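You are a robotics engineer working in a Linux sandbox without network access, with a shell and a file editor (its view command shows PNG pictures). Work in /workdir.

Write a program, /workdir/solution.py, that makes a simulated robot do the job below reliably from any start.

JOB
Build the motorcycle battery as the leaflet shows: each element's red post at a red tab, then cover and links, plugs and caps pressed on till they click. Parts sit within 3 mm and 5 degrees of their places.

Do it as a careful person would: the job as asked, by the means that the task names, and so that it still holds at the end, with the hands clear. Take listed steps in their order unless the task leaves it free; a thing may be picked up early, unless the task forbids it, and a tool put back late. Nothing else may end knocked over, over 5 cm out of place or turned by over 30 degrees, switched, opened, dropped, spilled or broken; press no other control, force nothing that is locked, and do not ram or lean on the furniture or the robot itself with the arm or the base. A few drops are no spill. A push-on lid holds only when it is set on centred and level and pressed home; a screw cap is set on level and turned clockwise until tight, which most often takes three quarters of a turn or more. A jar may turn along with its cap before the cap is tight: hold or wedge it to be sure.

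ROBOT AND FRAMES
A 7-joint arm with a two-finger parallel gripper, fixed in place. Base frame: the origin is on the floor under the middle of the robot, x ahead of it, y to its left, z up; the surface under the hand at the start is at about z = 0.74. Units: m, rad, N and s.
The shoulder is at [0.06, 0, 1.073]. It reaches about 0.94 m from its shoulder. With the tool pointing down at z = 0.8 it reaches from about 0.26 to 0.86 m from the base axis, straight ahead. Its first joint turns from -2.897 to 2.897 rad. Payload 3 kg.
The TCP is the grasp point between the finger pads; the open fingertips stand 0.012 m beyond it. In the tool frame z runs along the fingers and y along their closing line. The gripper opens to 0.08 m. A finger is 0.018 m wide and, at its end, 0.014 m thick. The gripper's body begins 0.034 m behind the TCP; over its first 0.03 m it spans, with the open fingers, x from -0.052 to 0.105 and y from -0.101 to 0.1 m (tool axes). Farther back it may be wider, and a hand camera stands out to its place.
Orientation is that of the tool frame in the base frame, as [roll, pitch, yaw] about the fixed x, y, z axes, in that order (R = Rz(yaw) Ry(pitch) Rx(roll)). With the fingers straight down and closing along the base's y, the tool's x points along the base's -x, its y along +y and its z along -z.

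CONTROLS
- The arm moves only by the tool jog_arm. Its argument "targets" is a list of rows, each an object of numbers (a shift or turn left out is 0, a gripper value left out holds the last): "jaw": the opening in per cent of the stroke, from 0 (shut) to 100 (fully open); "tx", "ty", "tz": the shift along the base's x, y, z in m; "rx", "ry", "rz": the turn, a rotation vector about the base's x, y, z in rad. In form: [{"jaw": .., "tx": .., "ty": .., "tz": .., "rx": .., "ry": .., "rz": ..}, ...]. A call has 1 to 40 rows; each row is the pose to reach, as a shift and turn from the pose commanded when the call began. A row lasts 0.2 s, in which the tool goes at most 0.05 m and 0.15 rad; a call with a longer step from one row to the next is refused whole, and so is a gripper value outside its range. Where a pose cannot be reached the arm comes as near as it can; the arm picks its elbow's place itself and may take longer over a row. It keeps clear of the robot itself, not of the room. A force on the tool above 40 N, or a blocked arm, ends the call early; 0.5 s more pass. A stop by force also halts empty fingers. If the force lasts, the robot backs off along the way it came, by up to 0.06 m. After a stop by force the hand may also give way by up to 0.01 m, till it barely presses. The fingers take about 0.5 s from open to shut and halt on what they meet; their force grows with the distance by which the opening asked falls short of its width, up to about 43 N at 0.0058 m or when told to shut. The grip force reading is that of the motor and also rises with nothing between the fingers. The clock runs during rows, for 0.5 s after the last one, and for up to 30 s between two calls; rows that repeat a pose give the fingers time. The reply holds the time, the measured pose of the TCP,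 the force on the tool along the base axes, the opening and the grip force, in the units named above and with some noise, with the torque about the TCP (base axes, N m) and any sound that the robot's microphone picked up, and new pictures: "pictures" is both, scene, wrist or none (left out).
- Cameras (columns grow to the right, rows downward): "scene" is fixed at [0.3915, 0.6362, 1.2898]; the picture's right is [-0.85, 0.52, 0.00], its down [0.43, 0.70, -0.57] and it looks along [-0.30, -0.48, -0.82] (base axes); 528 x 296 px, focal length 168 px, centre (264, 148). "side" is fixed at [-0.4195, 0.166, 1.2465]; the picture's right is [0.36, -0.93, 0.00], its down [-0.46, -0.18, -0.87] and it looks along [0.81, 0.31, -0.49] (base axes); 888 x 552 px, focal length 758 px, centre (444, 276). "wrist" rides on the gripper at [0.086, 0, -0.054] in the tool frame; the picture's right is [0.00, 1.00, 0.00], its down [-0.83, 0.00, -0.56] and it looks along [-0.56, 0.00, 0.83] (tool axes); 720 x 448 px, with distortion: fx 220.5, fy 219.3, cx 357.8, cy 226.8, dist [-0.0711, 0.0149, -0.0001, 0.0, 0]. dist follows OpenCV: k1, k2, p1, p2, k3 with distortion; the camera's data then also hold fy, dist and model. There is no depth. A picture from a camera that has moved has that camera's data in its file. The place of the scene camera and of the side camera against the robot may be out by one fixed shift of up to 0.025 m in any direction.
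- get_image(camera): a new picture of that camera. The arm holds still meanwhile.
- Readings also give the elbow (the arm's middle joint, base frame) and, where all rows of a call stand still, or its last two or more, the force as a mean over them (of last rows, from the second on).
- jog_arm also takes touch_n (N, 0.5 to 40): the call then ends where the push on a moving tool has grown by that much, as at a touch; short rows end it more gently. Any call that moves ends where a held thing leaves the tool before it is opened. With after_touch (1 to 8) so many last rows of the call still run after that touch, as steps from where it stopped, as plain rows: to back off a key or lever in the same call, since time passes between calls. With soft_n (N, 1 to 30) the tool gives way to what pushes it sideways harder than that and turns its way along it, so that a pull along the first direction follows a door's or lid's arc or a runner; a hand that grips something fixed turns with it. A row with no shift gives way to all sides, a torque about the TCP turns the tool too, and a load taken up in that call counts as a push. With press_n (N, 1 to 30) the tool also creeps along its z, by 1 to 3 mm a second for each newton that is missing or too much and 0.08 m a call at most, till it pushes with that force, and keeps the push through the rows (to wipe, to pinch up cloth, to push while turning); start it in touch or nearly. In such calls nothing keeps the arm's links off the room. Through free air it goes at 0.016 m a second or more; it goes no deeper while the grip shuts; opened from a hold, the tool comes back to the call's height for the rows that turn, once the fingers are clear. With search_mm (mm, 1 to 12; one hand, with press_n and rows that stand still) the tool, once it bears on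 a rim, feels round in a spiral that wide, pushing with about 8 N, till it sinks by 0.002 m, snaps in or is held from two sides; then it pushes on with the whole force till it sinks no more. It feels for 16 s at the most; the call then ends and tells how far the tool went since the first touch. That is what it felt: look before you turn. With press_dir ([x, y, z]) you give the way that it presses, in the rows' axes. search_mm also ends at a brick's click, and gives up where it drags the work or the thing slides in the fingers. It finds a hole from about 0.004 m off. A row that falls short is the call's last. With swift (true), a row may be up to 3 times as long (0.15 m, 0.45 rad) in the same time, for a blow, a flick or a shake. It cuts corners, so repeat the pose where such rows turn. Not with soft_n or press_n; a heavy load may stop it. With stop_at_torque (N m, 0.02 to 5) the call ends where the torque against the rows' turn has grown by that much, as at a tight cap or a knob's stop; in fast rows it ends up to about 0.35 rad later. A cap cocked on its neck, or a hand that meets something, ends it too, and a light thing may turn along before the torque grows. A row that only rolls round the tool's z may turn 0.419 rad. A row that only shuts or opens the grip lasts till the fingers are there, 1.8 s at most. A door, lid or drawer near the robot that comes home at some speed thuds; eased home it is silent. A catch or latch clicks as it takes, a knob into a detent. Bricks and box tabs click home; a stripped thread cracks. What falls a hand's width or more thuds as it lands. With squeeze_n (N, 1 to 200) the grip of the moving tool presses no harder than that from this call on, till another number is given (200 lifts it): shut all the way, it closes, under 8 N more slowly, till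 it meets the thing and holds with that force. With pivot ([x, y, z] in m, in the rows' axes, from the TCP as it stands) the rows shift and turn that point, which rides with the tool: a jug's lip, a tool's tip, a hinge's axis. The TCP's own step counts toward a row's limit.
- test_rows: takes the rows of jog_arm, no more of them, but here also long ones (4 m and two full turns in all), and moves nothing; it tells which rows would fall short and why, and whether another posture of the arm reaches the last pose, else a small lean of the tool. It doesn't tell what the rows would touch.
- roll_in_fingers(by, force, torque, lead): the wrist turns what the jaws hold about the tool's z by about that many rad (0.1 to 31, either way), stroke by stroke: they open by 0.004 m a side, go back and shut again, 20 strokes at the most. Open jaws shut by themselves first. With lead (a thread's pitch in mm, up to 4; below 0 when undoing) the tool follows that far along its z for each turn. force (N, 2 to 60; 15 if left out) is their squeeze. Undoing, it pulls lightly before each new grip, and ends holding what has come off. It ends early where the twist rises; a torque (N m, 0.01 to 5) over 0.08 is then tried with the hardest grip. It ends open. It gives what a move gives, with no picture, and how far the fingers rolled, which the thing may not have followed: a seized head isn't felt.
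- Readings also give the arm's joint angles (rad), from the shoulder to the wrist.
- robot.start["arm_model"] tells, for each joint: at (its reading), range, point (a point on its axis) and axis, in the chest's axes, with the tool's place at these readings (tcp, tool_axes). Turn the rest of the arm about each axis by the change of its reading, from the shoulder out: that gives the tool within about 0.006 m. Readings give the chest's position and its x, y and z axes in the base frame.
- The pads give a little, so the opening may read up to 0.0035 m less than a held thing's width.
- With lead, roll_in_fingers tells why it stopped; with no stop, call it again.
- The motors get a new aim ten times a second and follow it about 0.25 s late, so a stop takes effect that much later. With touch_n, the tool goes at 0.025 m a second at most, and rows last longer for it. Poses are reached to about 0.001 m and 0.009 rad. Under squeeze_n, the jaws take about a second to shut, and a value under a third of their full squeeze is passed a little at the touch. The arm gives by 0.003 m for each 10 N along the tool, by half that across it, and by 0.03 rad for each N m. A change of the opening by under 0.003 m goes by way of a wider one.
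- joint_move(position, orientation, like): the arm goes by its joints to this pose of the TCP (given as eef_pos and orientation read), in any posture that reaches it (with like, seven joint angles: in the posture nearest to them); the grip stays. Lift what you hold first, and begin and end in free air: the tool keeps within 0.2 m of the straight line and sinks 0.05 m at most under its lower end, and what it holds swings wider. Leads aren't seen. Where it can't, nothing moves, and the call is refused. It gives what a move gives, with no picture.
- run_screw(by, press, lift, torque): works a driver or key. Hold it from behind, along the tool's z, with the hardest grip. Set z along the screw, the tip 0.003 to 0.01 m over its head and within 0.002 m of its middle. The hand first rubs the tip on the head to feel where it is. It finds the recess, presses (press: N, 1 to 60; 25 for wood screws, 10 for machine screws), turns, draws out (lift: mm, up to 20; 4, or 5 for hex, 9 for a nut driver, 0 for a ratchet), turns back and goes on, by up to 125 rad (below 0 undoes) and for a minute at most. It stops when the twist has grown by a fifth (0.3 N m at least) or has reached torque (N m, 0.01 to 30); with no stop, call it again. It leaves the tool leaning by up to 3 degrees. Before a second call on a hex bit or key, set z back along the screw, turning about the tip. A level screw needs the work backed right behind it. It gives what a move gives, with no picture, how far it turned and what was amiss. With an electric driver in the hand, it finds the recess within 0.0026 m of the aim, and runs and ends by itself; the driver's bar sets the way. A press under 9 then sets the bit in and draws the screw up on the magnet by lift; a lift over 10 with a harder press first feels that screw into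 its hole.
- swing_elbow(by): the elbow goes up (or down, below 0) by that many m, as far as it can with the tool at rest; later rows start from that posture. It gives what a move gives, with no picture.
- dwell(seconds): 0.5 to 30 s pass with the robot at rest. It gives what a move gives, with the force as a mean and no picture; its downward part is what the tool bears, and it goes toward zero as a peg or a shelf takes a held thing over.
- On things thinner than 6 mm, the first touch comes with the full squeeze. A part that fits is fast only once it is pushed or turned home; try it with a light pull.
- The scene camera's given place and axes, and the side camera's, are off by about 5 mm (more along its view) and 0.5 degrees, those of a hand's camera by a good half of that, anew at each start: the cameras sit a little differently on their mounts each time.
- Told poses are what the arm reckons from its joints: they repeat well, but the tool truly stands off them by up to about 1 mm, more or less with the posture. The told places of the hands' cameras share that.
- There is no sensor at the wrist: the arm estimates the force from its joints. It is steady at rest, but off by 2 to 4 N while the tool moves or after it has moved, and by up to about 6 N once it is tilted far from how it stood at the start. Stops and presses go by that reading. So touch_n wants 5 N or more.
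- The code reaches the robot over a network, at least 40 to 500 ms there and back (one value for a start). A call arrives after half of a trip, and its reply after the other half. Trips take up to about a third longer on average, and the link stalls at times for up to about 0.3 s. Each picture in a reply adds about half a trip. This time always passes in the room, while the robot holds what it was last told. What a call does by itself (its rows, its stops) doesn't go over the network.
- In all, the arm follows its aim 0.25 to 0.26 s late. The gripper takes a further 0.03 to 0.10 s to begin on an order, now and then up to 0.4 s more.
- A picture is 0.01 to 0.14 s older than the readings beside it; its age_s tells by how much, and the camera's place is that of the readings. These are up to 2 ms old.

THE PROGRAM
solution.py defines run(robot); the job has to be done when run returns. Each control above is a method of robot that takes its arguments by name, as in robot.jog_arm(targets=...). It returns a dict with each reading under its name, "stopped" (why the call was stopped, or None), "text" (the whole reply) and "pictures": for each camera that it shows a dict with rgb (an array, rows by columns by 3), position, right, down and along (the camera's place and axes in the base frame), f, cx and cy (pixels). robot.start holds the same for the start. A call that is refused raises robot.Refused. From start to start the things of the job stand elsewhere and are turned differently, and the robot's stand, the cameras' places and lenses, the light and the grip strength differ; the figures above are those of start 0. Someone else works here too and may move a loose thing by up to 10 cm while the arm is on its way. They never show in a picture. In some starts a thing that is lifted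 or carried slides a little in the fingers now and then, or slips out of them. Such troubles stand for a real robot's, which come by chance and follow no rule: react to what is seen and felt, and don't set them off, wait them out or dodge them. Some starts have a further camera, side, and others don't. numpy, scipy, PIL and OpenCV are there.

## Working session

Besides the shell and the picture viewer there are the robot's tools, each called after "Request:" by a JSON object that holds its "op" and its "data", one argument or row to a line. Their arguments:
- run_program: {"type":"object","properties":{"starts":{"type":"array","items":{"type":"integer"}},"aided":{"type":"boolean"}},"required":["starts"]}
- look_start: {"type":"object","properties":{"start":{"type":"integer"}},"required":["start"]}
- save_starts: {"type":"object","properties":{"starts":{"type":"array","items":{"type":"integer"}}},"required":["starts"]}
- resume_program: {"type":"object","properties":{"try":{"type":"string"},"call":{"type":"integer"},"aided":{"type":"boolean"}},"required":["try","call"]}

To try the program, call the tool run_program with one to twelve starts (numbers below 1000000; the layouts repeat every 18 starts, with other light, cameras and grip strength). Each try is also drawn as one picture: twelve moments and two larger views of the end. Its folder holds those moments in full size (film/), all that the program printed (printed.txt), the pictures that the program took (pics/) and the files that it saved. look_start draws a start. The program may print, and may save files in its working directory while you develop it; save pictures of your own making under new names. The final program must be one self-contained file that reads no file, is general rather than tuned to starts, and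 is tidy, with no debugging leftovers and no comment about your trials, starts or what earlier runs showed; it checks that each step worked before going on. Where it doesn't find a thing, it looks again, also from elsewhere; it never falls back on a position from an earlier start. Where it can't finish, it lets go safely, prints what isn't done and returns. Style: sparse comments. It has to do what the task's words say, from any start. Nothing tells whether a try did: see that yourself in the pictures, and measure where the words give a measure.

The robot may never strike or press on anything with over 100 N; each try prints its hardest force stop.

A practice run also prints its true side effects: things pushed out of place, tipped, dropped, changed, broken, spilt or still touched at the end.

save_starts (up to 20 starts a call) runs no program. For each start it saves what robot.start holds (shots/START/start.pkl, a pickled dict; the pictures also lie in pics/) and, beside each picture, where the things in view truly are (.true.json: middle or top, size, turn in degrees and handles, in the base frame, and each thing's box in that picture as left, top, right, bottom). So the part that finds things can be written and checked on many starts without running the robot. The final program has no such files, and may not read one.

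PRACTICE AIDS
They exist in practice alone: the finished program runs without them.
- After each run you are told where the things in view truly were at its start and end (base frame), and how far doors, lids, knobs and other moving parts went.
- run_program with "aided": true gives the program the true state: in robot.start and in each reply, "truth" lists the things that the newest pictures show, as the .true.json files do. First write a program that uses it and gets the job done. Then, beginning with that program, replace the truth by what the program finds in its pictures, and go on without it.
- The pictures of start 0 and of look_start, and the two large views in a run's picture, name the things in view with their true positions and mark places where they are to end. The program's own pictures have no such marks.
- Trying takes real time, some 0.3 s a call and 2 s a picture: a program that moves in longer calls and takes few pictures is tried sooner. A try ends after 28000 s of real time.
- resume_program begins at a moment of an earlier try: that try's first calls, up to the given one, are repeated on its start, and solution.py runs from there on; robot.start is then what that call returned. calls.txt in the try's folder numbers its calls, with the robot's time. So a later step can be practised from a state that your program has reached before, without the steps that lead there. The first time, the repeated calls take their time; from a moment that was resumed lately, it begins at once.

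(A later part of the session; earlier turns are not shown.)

```bash
cd /workdir && cat src/a_geom.py src/b_models.py
```

```text
"""Builds the motorcycle battery of the leaflet, by the hand's camera and by touch.

The bench frame has its origin on the table under the middle of the case, x along the case and y away from the robot.
"""
import copy
import itertools
from dataclasses import dataclass, field
from functools import cached_property, lru_cache

import cv2
import numpy as np
from scipy.ndimage import gaussian_filter, grey_dilation, map_coordinates
from scipy.spatial.transform import Rotation

MM = 0.001
UP = np.array([0.0, 0.0, 1.0])
TABLE = 0.74


class Trouble(Exception):
    """A step did not go as planned."""


# ---------------------------------------------------------------- poses

def pose(position=(0, 0, 0), rotvec=(0, 0, 0)):
    T = np.eye(4)
    T[:3, :3] = cv2.Rodrigues(np.array(rotvec, float))[0]
    T[:3, 3] = position
    return T


def shift(x=0.0, y=0.0, z=0.0):
    """A shift given in mm."""
    return pose(np.array([x, y, z]) * MM)


def turn(axis, degrees):
    return pose(rotvec=np.radians(degrees) * np.eye(3)["xyz".index(axis)])


def pointing(heading, tilt=0):
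    """The tool pointing down, with its camera looking toward the heading and lowered by the tilt."""
    return turn("z", heading) @ turn("y", 180 - tilt)


def inverse(T):
    return np.linalg.inv(T)


def carry(T, points):
    """Points moved by a pose, or by each of a stack of poses."""
    return points @ np.swapaxes(T[..., :3, :3], -1, -2) + (T[:3, 3] if T.ndim == 2 else T[:, None, :3, 3])


def rotvec(T):
    return Rotation.from_matrix(T[:3, :3]).as_rotvec()


def angle_between(A, B):
    return np.degrees(np.linalg.norm(rotvec(inverse(A) @ B)))


def tilt_of(T):
    return np.degrees(np.arccos(np.clip(T[2, 2], -1, 1)))


def distance(A, B):
    return np.linalg.norm(A[:3, 3] - B[:3, 3])


def bearing(v):
    return np.degrees(np.arctan2(v[1], v[0]))


def unit(v):
    v = np.asarray(v, float)
    return v / np.maximum(np.linalg.norm(v, axis=-1, keepdims=True), 1e-12)


def nudge(T, d):
    """T shifted by d[:3] and turned about its own origin by d[3:], both along the outer axes."""
    moved = pose(rotvec=d[3:]) @ T
    moved[:3, 3] = T[:3, 3] + d[:3]
    return moved


def grid(*axes):
    return np.stack(np.meshgrid(*axes, indexing="ij"), -1).reshape(-1, len(axes)).astype(float)


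# ---------------------------------------------------------------- solid models (built in mm)

def rectangle(length, width, z, x=0.0, y=0.0):
    return np.array([[x + sx * length / 2, y + sy * width / 2, z]
                     for sx, sy in ((-1, -1), (1, -1), (1, 1), (-1, 1))])


def circle(diameter, z, x=0.0, y=0.0, sides=24):
    a = np.arange(sides) * 2 * np.pi / sides
    return np.c_[x + diameter / 2 * np.cos(a), y + diameter / 2 * np.sin(a), np.full(sides, float(z))]


class Shape:
    """Convex solids, and the edges that a picture of them shows.

    A cue names the colour that an edge has on its inner side; edges without one aren't looked for.
    """

    def __init__(self, spacing=2.03):
        self.spacing = spacing
        self.solids, self.corners, self.bores, self.rows, self.cues = [], [], [], [], []

    def edge(self, a, b, face, other, cue, crease):
        count = max(1, round(np.linalg.norm(b - a) / self.spacing))
        for t in (np.arange(count) + 0.5) / count:
            self.rows.append(np.r_[(a + t * (b - a)) * MM, unit(b - a), face, other, crease])
            self.cues.append(cue)

    def solid(self, low, high, cue=None, creases=False, rims=(True, True)):
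        """The hull of two level polygons, one above the other."""
        following = np.roll(np.arange(len(low)), -1)
        sides = unit(np.cross(low[following] - low, high - low))
        normals = np.vstack([sides, UP, -UP])
        on_face = np.vstack([low, high[0], low[0]])
        self.solids.append((normals, np.sum(normals * on_face, 1) * MM, cue))
        self.corners.append(np.vstack([low, high]) * MM)
        for i, j in enumerate(following if cue else ()):
            self.edge(low[j], high[j], sides[i], sides[j], cue, False)
            if rims[0]:
                self.edge(low[j], low[i], -UP, sides[i], cue, False)
            if rims[1]:
                self.edge(high[i], high[j], UP, sides[i], cue, creases)
        return self

    def box(self, length, width, z0, z1, x=0.0, y=0.0, **options):
        return self.solid(rectangle(length, width, z0, x, y), rectangle(length, width, z1, x, y), **options)

    def cone(self, d0, d1, z0, z1, x=0.0, y=0.0, **options):
        return self.solid(circle(d0, z0, x, y), circle(d1, z1, x, y), **options)

    def mark(self, a, b, cue, normal=UP):
        """A line on a face; the cue lies to the left of the way from a to b."""
        self.edge(np.array(a, float), np.array(b, float), normal, 0 * UP, cue, False)
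        return self

    def outline(self, points, cue):
        for a, b in zip(points, np.roll(points, -1, 0)):
            self.mark(a, b, cue)
        return self

    def bore(self, diameter, z, x, y=0.0):
        self.bores.append(circle(diameter, z, x, y, 16) * MM)
        return self.outline(circle(diameter, z, x, y, 16), "dark")

    def done(self):
        rows = np.array(self.rows).reshape(-1, 13)
        self.points, self.along, self.face, self.other = (rows[:, i:i + 3] for i in (0, 3, 6, 9))
        self.crease, self.cues = rows[:, 12] > 0, np.array(self.cues)
        self.hull = np.vstack(self.corners)
        self.middle = (self.hull.min(0) + self.hull.max(0)) / 2
        self.radius = np.linalg.norm(self.hull - self.middle, axis=1).max()
        return self

    def hides(self, eye, points, margin=-0.2 * MM, only=None):
        """Which sight lines from the eye to the points (own axes) pass through the shape."""
        hidden = np.zeros(len(points), bool)
        rays = points - eye
        t = np.clip(rays @ (self.middle - eye) / np.sum(rays * rays, 1), 0, 1)
        near = np.flatnonzero(np.linalg.norm(eye + t[:, None] * rays - self.middle, axis=1) < self.radius + abs(margin))
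        for normals, offsets, cue in self.solids:
            if not len(near) or only not in (None, cue):
                continue
            rate = rays[near] @ normals.T
            t = (offsets + margin - normals @ eye) / np.where(np.abs(rate) < 1e-12, 1e-12, rate)
            enter = np.where(rate <= -1e-12, t, 0).max(1)
            leave = np.where(rate > -1e-12, t, 1).min(1)
            hidden[near] |= enter < np.minimum(leave, 1)
        return hidden

    def clearance(self, points):
        """About how far each point (own axes) is outside the shape."""
        return np.min([(points @ normals.T - offsets).max(-1) for normals, offsets, _ in self.solids], 0)


# ---------------------------------------------------------------- the things (origin under the middle)

CELLS = (np.arange(6) - 2.5) * 33
TABS = np.c_[CELLS, [-49, 49] * 3]
POST = 26
RIM = 105
STRIP_TOP = 13
OPEN_TO_TAKE, OPEN_TO_LEAVE, WIDE_OPEN = 12, 5.5, 80
STRIP_HOLES = (np.arange(6) - 2.5) * 45


def case_shape():
    shape = Shape(4.03).box(201, 101, 0, RIM).outline(rectangle(201, 101, RIM), "light")
    for x in CELLS:
        shape.outline(rectangle(30, 95, RIM, x), "dark")
    return shape.done()


def element_shape(fallen=False):
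    """Upright, its outer plates are in shadow; fallen, they show olive within a bluish frame."""
    width, plate = (88, "olive") if fallen else (91.3, "dark")
    shape = Shape().box(23.1, width, 0, 78.4).box(17, 93, 0, 82.5)
    for side in (-1, 1):
        normal, x, y = np.array([side, 0.0, 0.0]), side * 11.55, side * width / 2
        shape.mark((x, -y, 0), (x, y, 0), "either", normal)
        shape.mark((x, y, 12), (x, y, 78.4), plate, normal).mark((x, -y, 78.4), (x, -y, 12), plate, normal)
        for span in ((-44, -36), (-16, 16), (36, 44)):
            a, b = span[::-1] if fallen else span
            shape.mark((x, side * a, 78.4), (x, side * b, 78.4), plate if fallen else "blue", normal)
    for y, cue in ((-POST, "red"), (POST, None)):
        shape.box(25.9, 15.6, 83.7, 90.8, y=y, cue=cue)
        shape.cone(8.7, 8.7, 90.8, 107.6, y=y, cue=cue, rims=(False, False))
        shape.cone(8.7, 4.4, 107.6, 113, y=y, cue=cue, rims=(False, True))
    return shape.outline(rectangle(25.9, 15.6, 90.8, y=POST), "either").done()


def cover_shape():
    shape = Shape(3.03).box(209, 109, 0, 15, cue="dark").box(196, 22, 15, 26, cue="dark", creases=True)
    shape.outline(circle(25, 15, CELLS[0], -POST), "red").outline(circle(25, 15, CELLS[-1], -POST), "blue")
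    for x in CELLS:
        for y, z in ((-POST, 15), (0, 26), (POST, 15)):
            shape.bore(12, z, x, y)
    return shape.done()


def link_shape():
    shape = Shape(1.53).box(49.6, 16.8, 0, 7.6, cue="grey", creases=True)
    shape.solid(rectangle(20, 16.8, 7.6), rectangle(13, 16.8, 23), cue="grey", creases=True, rims=(False, True))
    return shape.bore(11.5, 7.6, -16.5).bore(11.5, 7.6, 16.5).done()


def plug_shape():
    shape = Shape(1.53).cone(9, 9, 0, 8.7, cue="yellow", rims=(True, False)).cone(18.3, 18.3, 8.7, 24.9, cue="yellow")
    return shape.cone(18.3, 16, 24.9, 27, cue="yellow", rims=(False, True)).done()


def cap_shape(colour):
    return Shape(1.53).cone(19, 19, 0, 22.7, cue=colour).cone(19, 15, 22.7, 26, cue=colour, rims=(False, True)).done()


def strip_shape():
    shape = Shape(4.03).box(260, 32, 0, STRIP_TOP).outline(rectangle(260, 32, STRIP_TOP), "light")
    for x in STRIP_HOLES:
        shape.bore(12, STRIP_TOP, x)
    return shape.done()


def leaflet_shape():
    """A board that leans back on its stand, with its origin in the middle of its lower edge."""
    shape = Shape(12.03).solid(rectangle(430, 170, 0, y=85), rectangle(430, 12, 255, y=164))
    normal = unit([0, -255, 158])
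    shape.mark((-213, 0, 1), (213, 0, 1), "light", normal)
    shape.mark((213, 0, 1), (213, 79, 128), "light", normal).mark((-213, 79, 128), (-213, 0, 1), "light", normal)
    return shape.done()


def pocket_shape():
    shape = Shape().box(48, 108, -5, 0)
    for side in (-1, 1):
        shape.box(5, 106, 0, 19, x=side * 18).box(41, 5, 0, 19, y=side * 50.5)
    return shape.done()


def tabs_shape():
    shape = Shape()
    for x, y in TABS:
        shape.box(30, 14, RIM - 22, RIM + 1, x, y)
    return shape.done()


CASE, STRIP, LEAFLET, FALLEN_ELEMENT = case_shape(), strip_shape(), leaflet_shape(), element_shape(fallen=True)
RED_TABS, RED_POST = tabs_shape(), Shape().box(26, 16, 83, 91, y=-POST).box(9, 9, 91, 113, y=-POST).done()
NEST = Shape().box(254, 152, 0, 9).box(222, 122, 0, 26).done()
POCKET, POST_TIP = pocket_shape(), Shape().cone(9, 9, 100, 113).done()
TERMINAL_MARK = Shape().cone(26, 26, 14, 15.5, y=-POST).box(13, 13, 14, 15.5, y=-POST - 20).done()
NEXT_STATION = Shape().box(200, 700, 0, 150, x=640, y=100).done()


@lru_cache(None)
def hand_shape(opening):
    """What the hand hides from its own camera (tool axes), at an opening in whole mm."""
    shape = Shape().box(44, 204, -70, -34)
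    for side in (-1, 1):
        inner = side * opening / 2
        shape.box(19, 15, -9, 12.5, y=inner + side * 7).box(22, 27, -35, -22, y=inner + side * 14)
        shape.solid(rectangle(22, 16, -22, y=inner + side * 19), rectangle(20, 12, -8, y=inner + side * 9))
    return shape.done()


def box_skin(low, high, step):
    """Points on the faces of a box."""
    axes = [np.linspace(a, b, 1 + int(np.ceil((b - a) / step))) for a, b in zip(low, high)]
    points = grid(*axes)
    return points[np.any(np.isclose(points, low) | np.isclose(points, high), 1)]


@lru_cache(None)
def hand_points(shut, opened):
    """Points on the hand (tool axes) while its jaws move between two openings, and which of them are fingertips."""
    a, b = shut / 2, opened / 2
    pad = box_skin((-9, a, -8), (9, b + 14, 12), 7)
    finger = np.vstack([pad, box_skin((-10, a + 6, -34), (10, b + 27, -18), 11)])
    rest = np.vstack([box_skin((-22, -101, -34), (22, 101, -34), 12), box_skin((-31, -102, -90), (31, 102, -48), 16),
                      box_skin((-52, -18, -86), (-31, 18, -46), 12), box_skin((64, -22, -88), (110, 22, -66), 12),
                      box_skin((40, -22, -58), (96, 22, -46), 12), box_skin((-45, -45, -150), (45, 45, -100), 30)])
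    points = np.vstack([finger, finger * [1, -1, 1], rest])
    return points * MM, points[:, 2] > -9


@dataclass(eq=False)
class Kind:
    """A sort of part, with the ways it may rest, be held and be set in (mm, degrees).

    Each grip gives the heading of the tool on the part, the part's width there, places for the TCP and a cost.
    The tool may lean so far when it sets the part in; flats are points, with their normals, to press on.
    """
    name: str
    count: int
    shape: Shape
    grips: list
    angles: range
    spins: range
    entry: float
    cue: str = None
    clicks: bool = False
    lean: float = 31
    flats: list = ()

    @cached_property
    def rests(self):
        """Groups of poses on a level surface: upright, upside down and on its side."""
        def resting(R):
            corners = carry(R, self.shape.hull)
            return pose(-np.r_[carry(R, self.shape.middle)[:2], corners[:, 2].min()]) @ R
        yaws = range(0, 180, 12) if len(self.spins) == 2 else [0]
        return [[turn("z", yaw) @ resting(turn("x", roll)) for yaw in span]
                for roll, span in ((0, yaws), (180, yaws), (90, range(0, 360, 15)))]

    @cached_property
    def filling(self):
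        """Points all through the part, measured from its middle."""
        points = grid(*[np.arange(-24, 25, 3)] * 3) * MM
        return points[self.shape.clearance(points + self.shape.middle) < -0.3 * MM]

    @cached_property
    def grasps(self):
        """Tool poses on the part that give the pads enough hold, with the width and a cost for each."""
        groups = []
        for heading, width, holds, extra in self.grips:
            poses = np.array([turn("z", heading) @ shift(x, 0, z) @ pointing(0, angle)
                              for x, z in holds for angle in self.angles])
            pad = grid(np.arange(-8, 9), [width / 2 - 0.5], np.arange(-7, 12)) * MM
            hand = hand_points(width + 2, width + OPEN_TO_TAKE)[0]
            contact = np.array([np.sum(self.shape.clearance(carry(G, pad)) < 0) for G in poses])
            contact = contact * [self.shape.clearance(carry(G, hand)).min() > 0.5 * MM for G in poses]
            contact = contact / contact.max()
            aside = np.linalg.norm(poses[:, :2, 3], axis=1) / MM
            cost = extra + 2 * (1 - contact) + (aside / 70) ** 2 + aside / 100
            good = contact > (0.25 if extra else 0.45)
            groups.append((poses[good], np.full(good.sum(), width), cost[good]))
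        return tuple(np.concatenate(column) for column in zip(*groups))


ALL_ROUND = range(-180, 180, 5)
SMALL_HOLDS = np.vstack([grid([0], [24.5, 26, 27.5]), grid([-7.5, 7.5], [10, 17, 22])])
END_HOLDS = np.vstack([grid([0], [13.5, 15, 16.5]), grid([-7.5, 7.5], [4, 10, 16])])
RIB_HOLDS = grid([-80, -66, -45, -20, 0, 20, 45, 66, 80], [28, 29.5, 31])
POST_HOLDS = [(0, 107), (-4, 107), (4, 107), (-4, 103), (4, 103)]
ELEMENT = Kind("element", 6, element_shape(), [(heading, 60.7, POST_HOLDS, 0) for heading in (0, 180)],
               range(-130, 140, 10), range(1), 93, lean=3,
               flats=[(point, point * [1, 0, 0] / 11.5) for point in grid((-11.5, 11.5), [0], [42])])
COVER = Kind("cover", 1, cover_shape(), [(heading, 22, RIB_HOLDS, 0) for heading in (0, 180)],
             range(-30, 50, 5), range(1), 26, lean=50,
             flats=[(point, UP) for point in grid(range(-92, 100, 46), (-42, 42), [15])])
LINK = Kind("link", 5, link_shape(), [(0, 16.8, SMALL_HOLDS, 0), (90, 49.6, END_HOLDS, 2)],
            ALL_ROUND, range(0, 360, 180), 11, "grey")
PLUG = Kind("plug", 6, plug_shape(), [(0, 18.3, SMALL_HOLDS, 0)],
            ALL_ROUND, range(0, 360, 10), 9, "yellow", clicks=True)
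RED_CAP, BLUE_CAP = (Kind(f"{colour} cap", 1, cap_shape(colour), [(0, 19, SMALL_HOLDS, 0)],
                          ALL_ROUND, range(0, 360, 10), 11, colour, clicks=True) for colour in ("red", "blue"))
SMALL_KINDS = (PLUG, RED_CAP, BLUE_CAP, LINK)
```

```bash
cd /workdir && cat src/c_vision.py
```

```text
# ---------------------------------------------------------------- pictures

NOMINAL_MOUNT = shift(86, 0, -54.7) @ turn("y", -34.2) @ turn("z", 90)
TABLE_COLOUR = np.array([195, 182, 150], np.float32)
EDGE_NOISE, BLEED = 0.7, 0.4


class View:
    """A picture from the hand's camera, with the tool's pose and opening when it was taken."""

    def __init__(self, picture, tool, width, mount, gain):
        self.rgb = picture["rgb"] * np.asarray(gain, np.float32)
        self.focal = np.array([picture["f"], picture.get("fy", picture["f"])])
        self.centre = np.array([picture["cx"], picture["cy"]]) - 0.5
        self.dist = np.asarray(picture.get("dist", np.zeros(5)), float)
        self.size = np.array(self.rgb.shape[1::-1])
        self.tool, self.hand = tool, hand_shape(round(width / MM))
        self.camera = tool @ mount
        self.masks = {}

    @property
    def eye(self):
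        return self.camera[:3, 3]

    def mounted(self, mount):
        view = copy.copy(self)
        view.camera = self.tool @ mount
        return view

    def bend(self, xy):
        k1, k2, p1, p2, k3 = self.dist
        x, y = xy[..., 0], xy[..., 1]
        r2 = np.minimum(x * x + y * y, 9.0)
        radial = 1 + r2 * (k1 + r2 * (k2 + r2 * k3))
        return np.stack([x * radial + 2 * p1 * x * y + p2 * (r2 + 2 * x * x),
                         y * radial + p1 * (r2 + 2 * y * y) + 2 * p2 * x * y], -1)

    def project(self, points):
        q = (points - self.eye) @ self.camera[:3, :3]
        return self.bend(q[..., :2] / np.maximum(q[..., 2:], 1e-3)) * self.focal + self.centre

    def unbend(self, pixels):
        bent = (np.asarray(pixels, float) - self.centre) / self.focal
        xy = bent.copy()
        for _ in range(10):
            xy += bent - self.bend(xy)
        return xy

    def on_level(self, pixels, z):
        """Where the sight lines of the pixels reach a height."""
        xy = self.unbend(pixels)
        rays = np.concatenate([xy, np.ones_like(xy[..., :1])], -1) @ self.camera[:3, :3].T
        return self.eye + rays * (z - self.eye[2]) / np.minimum(rays[..., 2:], -1e-3)

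    def inside(self, pixels, border=3):
        return np.all((pixels >= border) & (pixels <= self.size - 1 - border), -1)

    def sample(self, pixels):
        pixels = np.asarray(pixels, np.float32)
        return cv2.remap(self.rgb, pixels[..., 0], pixels[..., 1], cv2.INTER_CUBIC, borderMode=cv2.BORDER_REPLICATE)

    def hidden(self, points, blockers, margin=0.7 * MM):
        hidden = ~self.inside(self.project(points))
        for shape, T in [(self.hand, self.tool), *blockers]:
            back = inverse(T)
            hidden |= shape.hides(carry(back, self.eye), carry(back, points), margin)
        return hidden

    def coloured(self, cue):
        r, g, b = np.moveaxis(cv2.GaussianBlur(self.rgb, (0, 0), 0.7), -1, 0)
        total = r + g + b + 30
        if cue == "red":
            return (r - g) / total > 0.17
        if cue == "blue":
            return (b - r) / total > 0.12
        if cue == "yellow":
            return ((g - b) / total > 0.15) & (g > 0.6 * r)
        if cue == "lead":
            return np.abs(cv2.GaussianBlur((b - r) / total, (0, 0), 1) - 0.025) < 0.033
        return ((b - r > -0.048 * total) | (total < 240) & (b - r > -0.07 * total)) & (b - r < 0.1 * total)

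    def blobs(self, cue, least=5, but=()):
        """The middles of the patches of a colour, but for where certain bodies are."""
        mask = self.coloured(cue).astype(np.uint8)
        if but:
            pixels = np.argwhere(mask)
            mask[tuple(pixels.T)] = ~self.hidden(self.on_level(pixels[:, ::-1], TABLE), but, 4 * MM)
        _, _, stats, middles = cv2.connectedComponentsWithStats(mask)
        return middles[1:][stats[1:, cv2.CC_STAT_AREA] >= least]

    def silhouette(self, shape, T, border=3, bores=True):
        """A small image of the shape, 1 inside and -1 in a band around it, and the pixel of its first corner."""
        pixels = [self.project(carry(T, corners)) for corners in shape.corners]
        low = np.floor(np.vstack(pixels).min(0)).astype(int) - border
        size = np.minimum(np.ceil(np.vstack(pixels).max(0)).astype(int) + border + 1 - low, 300)

        def drawn(polygons):
            fine = np.zeros(3 * size[::-1], np.uint8)
            for corners in polygons:
                cv2.fillConvexPoly(fine, cv2.convexHull(np.round(3 * (corners - low) + 1).astype(np.int32)), 1)
            return fine[1::3, 1::3].astype(np.float32)

        inner, holes = drawn(pixels), drawn(self.project(carry(T, rim)) for rim in shape.bores if bores)
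        return inner * (2 - holes) - cv2.dilate(inner, np.ones((2 * border - 1,) * 2, np.uint8)), low


def window(image, low, size):
    """A part of an image, with zeros beyond its border."""
    return cv2.warpAffine(image, np.float32([[1, 0, -low[0]], [0, 1, -low[1]]]), (int(size[0]), int(size[1])),
                          flags=cv2.INTER_NEAREST)


def likeness(mask, template):
    """How well a silhouette fits at each place of a mask (1 coloured, -1 not, 0 out of sight); 1 is a perfect fit."""
    inner = np.maximum(template, 0)
    filled = cv2.matchTemplate(mask, inner, cv2.TM_CCORR)
    spilled = cv2.matchTemplate(np.maximum(mask, 0), inner - template, cv2.TM_CCORR)
    return (filled - spilled) / max(inner.sum(), 1)


def cue_level(cue, rgb):
    """How much of the cue a colour has, in steps of about one clear edge."""
    r, g, b = np.moveaxis(np.maximum(rgb, 0), -1, 0)
    total = r + g + b + 30
    if cue in ("light", "dark", "either"):
        return np.log(total) * (-10 if cue == "dark" else 10)
    if cue in ("grey", "olive"):
        return 25 * (b - r) / total if cue == "grey" else 35 * (r - b) / total - 2 * np.log(total)
    return {"red": 12 * (r - g), "blue": 12 * (b - r), "yellow": 18 * (g - b)}[cue] / (total + 250)


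def visible_edges(view, shape, T, blockers):
    """The edge points that the view should show: their indices, the ways into the shape, and their cues."""
    eye = carry(inverse(T), view.eye)
    sight = unit(eye - shape.points)
    front, second = np.sum(shape.face * sight, 1), np.sum(shape.other * sight, 1)
    marks = ~shape.other.any(1)
    contour = np.where(marks, front > 0.2, front * second < 0)
    crease = shape.crease & (front > 0.15) & (second > 0.15)
    index = np.flatnonzero(contour | crease)
    index = index[~shape.hides(eye, shape.points[index])]
    index = index[~view.hidden(carry(T, shape.points[index]), blockers)]
    inward = np.where((front[index] > 0)[:, None], np.cross(shape.face[index], shape.along[index]),
                      np.cross(shape.along[index], shape.other[index]))
    # A contour that has more of the same colour right behind it doesn't show.
    outward = unit(np.cross(shape.along[index], sight[index]))
    outward *= -np.sign(np.sum(outward * inward, 1))[:, None]
    beyond = eye + 3 * (shape.points[index] + 0.8 * MM * outward - eye)
    keep = np.ones(len(index), bool)
    for cue in set(shape.cues[index]):
        same = (shape.cues[index] == cue) & ~marks[index] & ~crease[index]
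        keep[same] = ~shape.hides(eye, beyond[same], 0, cue)
    return index[keep], inward[keep], np.where(crease[index], "light", shape.cues[index])[keep]


def find_edges(view, shape, T, blockers, reach):
    """Edge points of the shape, the pixels where the view shows them, their outward normals there, how clear they
    are, and how much lighter their inner side is."""
    index, inward, cues = visible_edges(view, shape, T, blockers)
    points = shape.points[index]
    if not len(points):
        return points, np.zeros((0, 2)), np.zeros((0, 2)), np.zeros(0), np.zeros(0)
    pixels = view.project(carry(T, points))
    tangent = unit(view.project(carry(T, points + 1e-4 * shape.along[index])) - pixels)
    normal = tangent[:, ::-1] * [1, -1]
    normal *= -np.sign(np.sum(normal * (view.project(carry(T, points + 1e-4 * inward)) - pixels), 1))[:, None]
    steps = np.arange(-reach - 2, reach + 2.01, 0.5)
    line = pixels[:, None] + steps[:, None] * normal[:, None]
    profile = sum(view.sample(line + k * tangent[:, None]) for k in (-0.8, 0, 0.8)) / 3
    slope = np.linalg.norm(profile[:, 2:] - profile[:, :-2], axis=2)
    contrast = np.zeros((len(points), len(steps) - 8))
    for cue in set(cues):
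        level = cue_level(cue, profile[cues == cue])
        wide, narrow = level[:, 1:-7] - level[:, 7:-1], 2.5 * (level[:, 3:-5] - level[:, 5:-3])
        sign = np.sign(wide) if cue == "either" else 1
        contrast[cues == cue] = np.minimum(sign * wide, sign * narrow)
    before, here, after = slope[:, 2:-4], slope[:, 3:-3], slope[:, 4:-2]
    strength = np.clip(contrast, 0, 1) * np.clip(here / 10, 0, 1) * ((here >= before) & (here > after))
    merit = strength * (1 + 0.15 * np.log1p(np.maximum(contrast, 0))) * np.exp(-0.5 * (steps[4:-4] / reach) ** 2)
    best = np.arange(len(points)), merit.argmax(1)
    fine = 0.25 * (after - before)[best] / np.maximum((2 * here - before - after)[best], 1e-6)
    offset = steps[4:-4][best[1]] + np.clip(fine, -0.3, 0.3)
    light = cue_level("light", profile)
    return (points, pixels + offset[:, None] * normal, normal, strength[best],
            np.tanh((light[:, :-8] - light[:, 8:])[best] / 10))


def adjust(scene, count, reaches):
    """Fit count unknowns, each thought to be within about 1 of 0, to the edges in pictures.

    scene(x) lists (view, shape, pose, blockers). Gives x, the share of edge points that were met, and their number.
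    One more unknown tells how far light areas bleed into dark ones.
    """
    count += 1
    x = np.zeros(count)
    for reach in reaches:
        found = [find_edges(*item, reach) for item in scene(x[:-1])]
        strength, lighter = (np.concatenate([edges[i] for edges in found]) for i in (3, 4))

        def misses(y):
            return BLEED * y[-1] * lighter + np.concatenate(
                [np.sum((view.project(carry(T, points)) - pixels) * normal, 1)
                 for (view, _, T, _), (points, pixels, normal, _, _) in zip(scene(y[:-1]), found)])

        miss = misses(x)
        slopes = np.array([misses(x + step) - miss for step in 0.01 * np.eye(count)]).T / 0.01
        for scale in (0.7, 0.4, 0.25, 0.25):
            weight = strength / (1 + (miss / (scale * reach)) ** 2) ** 2 / EDGE_NOISE ** 2
            step = -np.linalg.solve(slopes.T @ (slopes * weight[:, None]) + np.eye(count),
                                    slopes.T @ (weight * miss) + x)
            x, miss = x + step, miss + slopes @ step
    return x[:-1], np.sum(np.minimum(1, 2 * strength) * (np.abs(miss) < 0.8)) / max(len(miss), 1), len(miss)


def in_si(spread):
    return np.r_[np.array(spread[:3]) * MM, np.radians(spread[3:])]


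def fit(views, shape, T, spread, blockers=(), reaches=(4, 2.5, 1.5), pivot=None):
    """Fit a pose that may be off by the spread (mm, degrees) along and about the pivot's axes."""
    pivot = pose(carry(T, shape.middle)) if pivot is None else pivot
    ways, local = np.diag(in_si(spread))[np.nonzero(spread)], inverse(pivot) @ T

    def moved(x):
        return pivot @ pose(*np.split(x @ ways, 2)) @ local

    x, support, count = adjust(lambda x: [(view, shape, moved(x), blockers) for view in views], len(ways), reaches)
    return moved(x), support, count


def sweep(views, shape, poses, blockers, offset=4 * MM):
    """The one among many poses at which the shape is most clearly lighter than what is around its marks."""
    light = np.flatnonzero(shape.cues == "light")
    light = light[::max(1, len(light) // 30)]
    inward = np.cross(shape.face[light], shape.along[light])
    probes = np.vstack([shape.points[light] + offset * inward, shape.points[light] - offset * inward])
    score = np.zeros(len(poses))
    for view in views:
        level = np.where(table_in_sight(view, blockers, 20) > 0, cue_level("light", view.rgb), np.nan)
        level = np.pad(level, 1, constant_values=np.nan)
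        for part in np.array_split(np.arange(len(poses)), 1 + len(poses) // 5000):
            pixels = np.clip(view.project(carry(poses[part], probes)) + 1.5, 0, view.size + 1).astype(int)
            inner, outer = np.split(level[pixels[..., 1], pixels[..., 0]], 2, axis=1)
            score[part] += np.nansum(np.clip(inner - outer, -1, 1), 1)
    return poses[score.argmax()]


def table_in_sight(view, blockers, height, within=None):
    """A mask of the pixels whose sight lines come down to a height (mm) over the table unhindered."""
    columns, rows = (np.arange(1.5, size, 4) for size in view.size)
    points = view.on_level(grid(rows, columns)[:, ::-1], TABLE + height * MM)
    free = np.ones(len(points), bool) if within is None else within(points)
    free[free] = ~view.hidden(points[free], blockers, 2.5 * MM)
    free = free.reshape(len(rows), len(columns)).astype(np.float32)
    return cv2.resize(free, tuple(view.size), interpolation=cv2.INTER_NEAREST)
```

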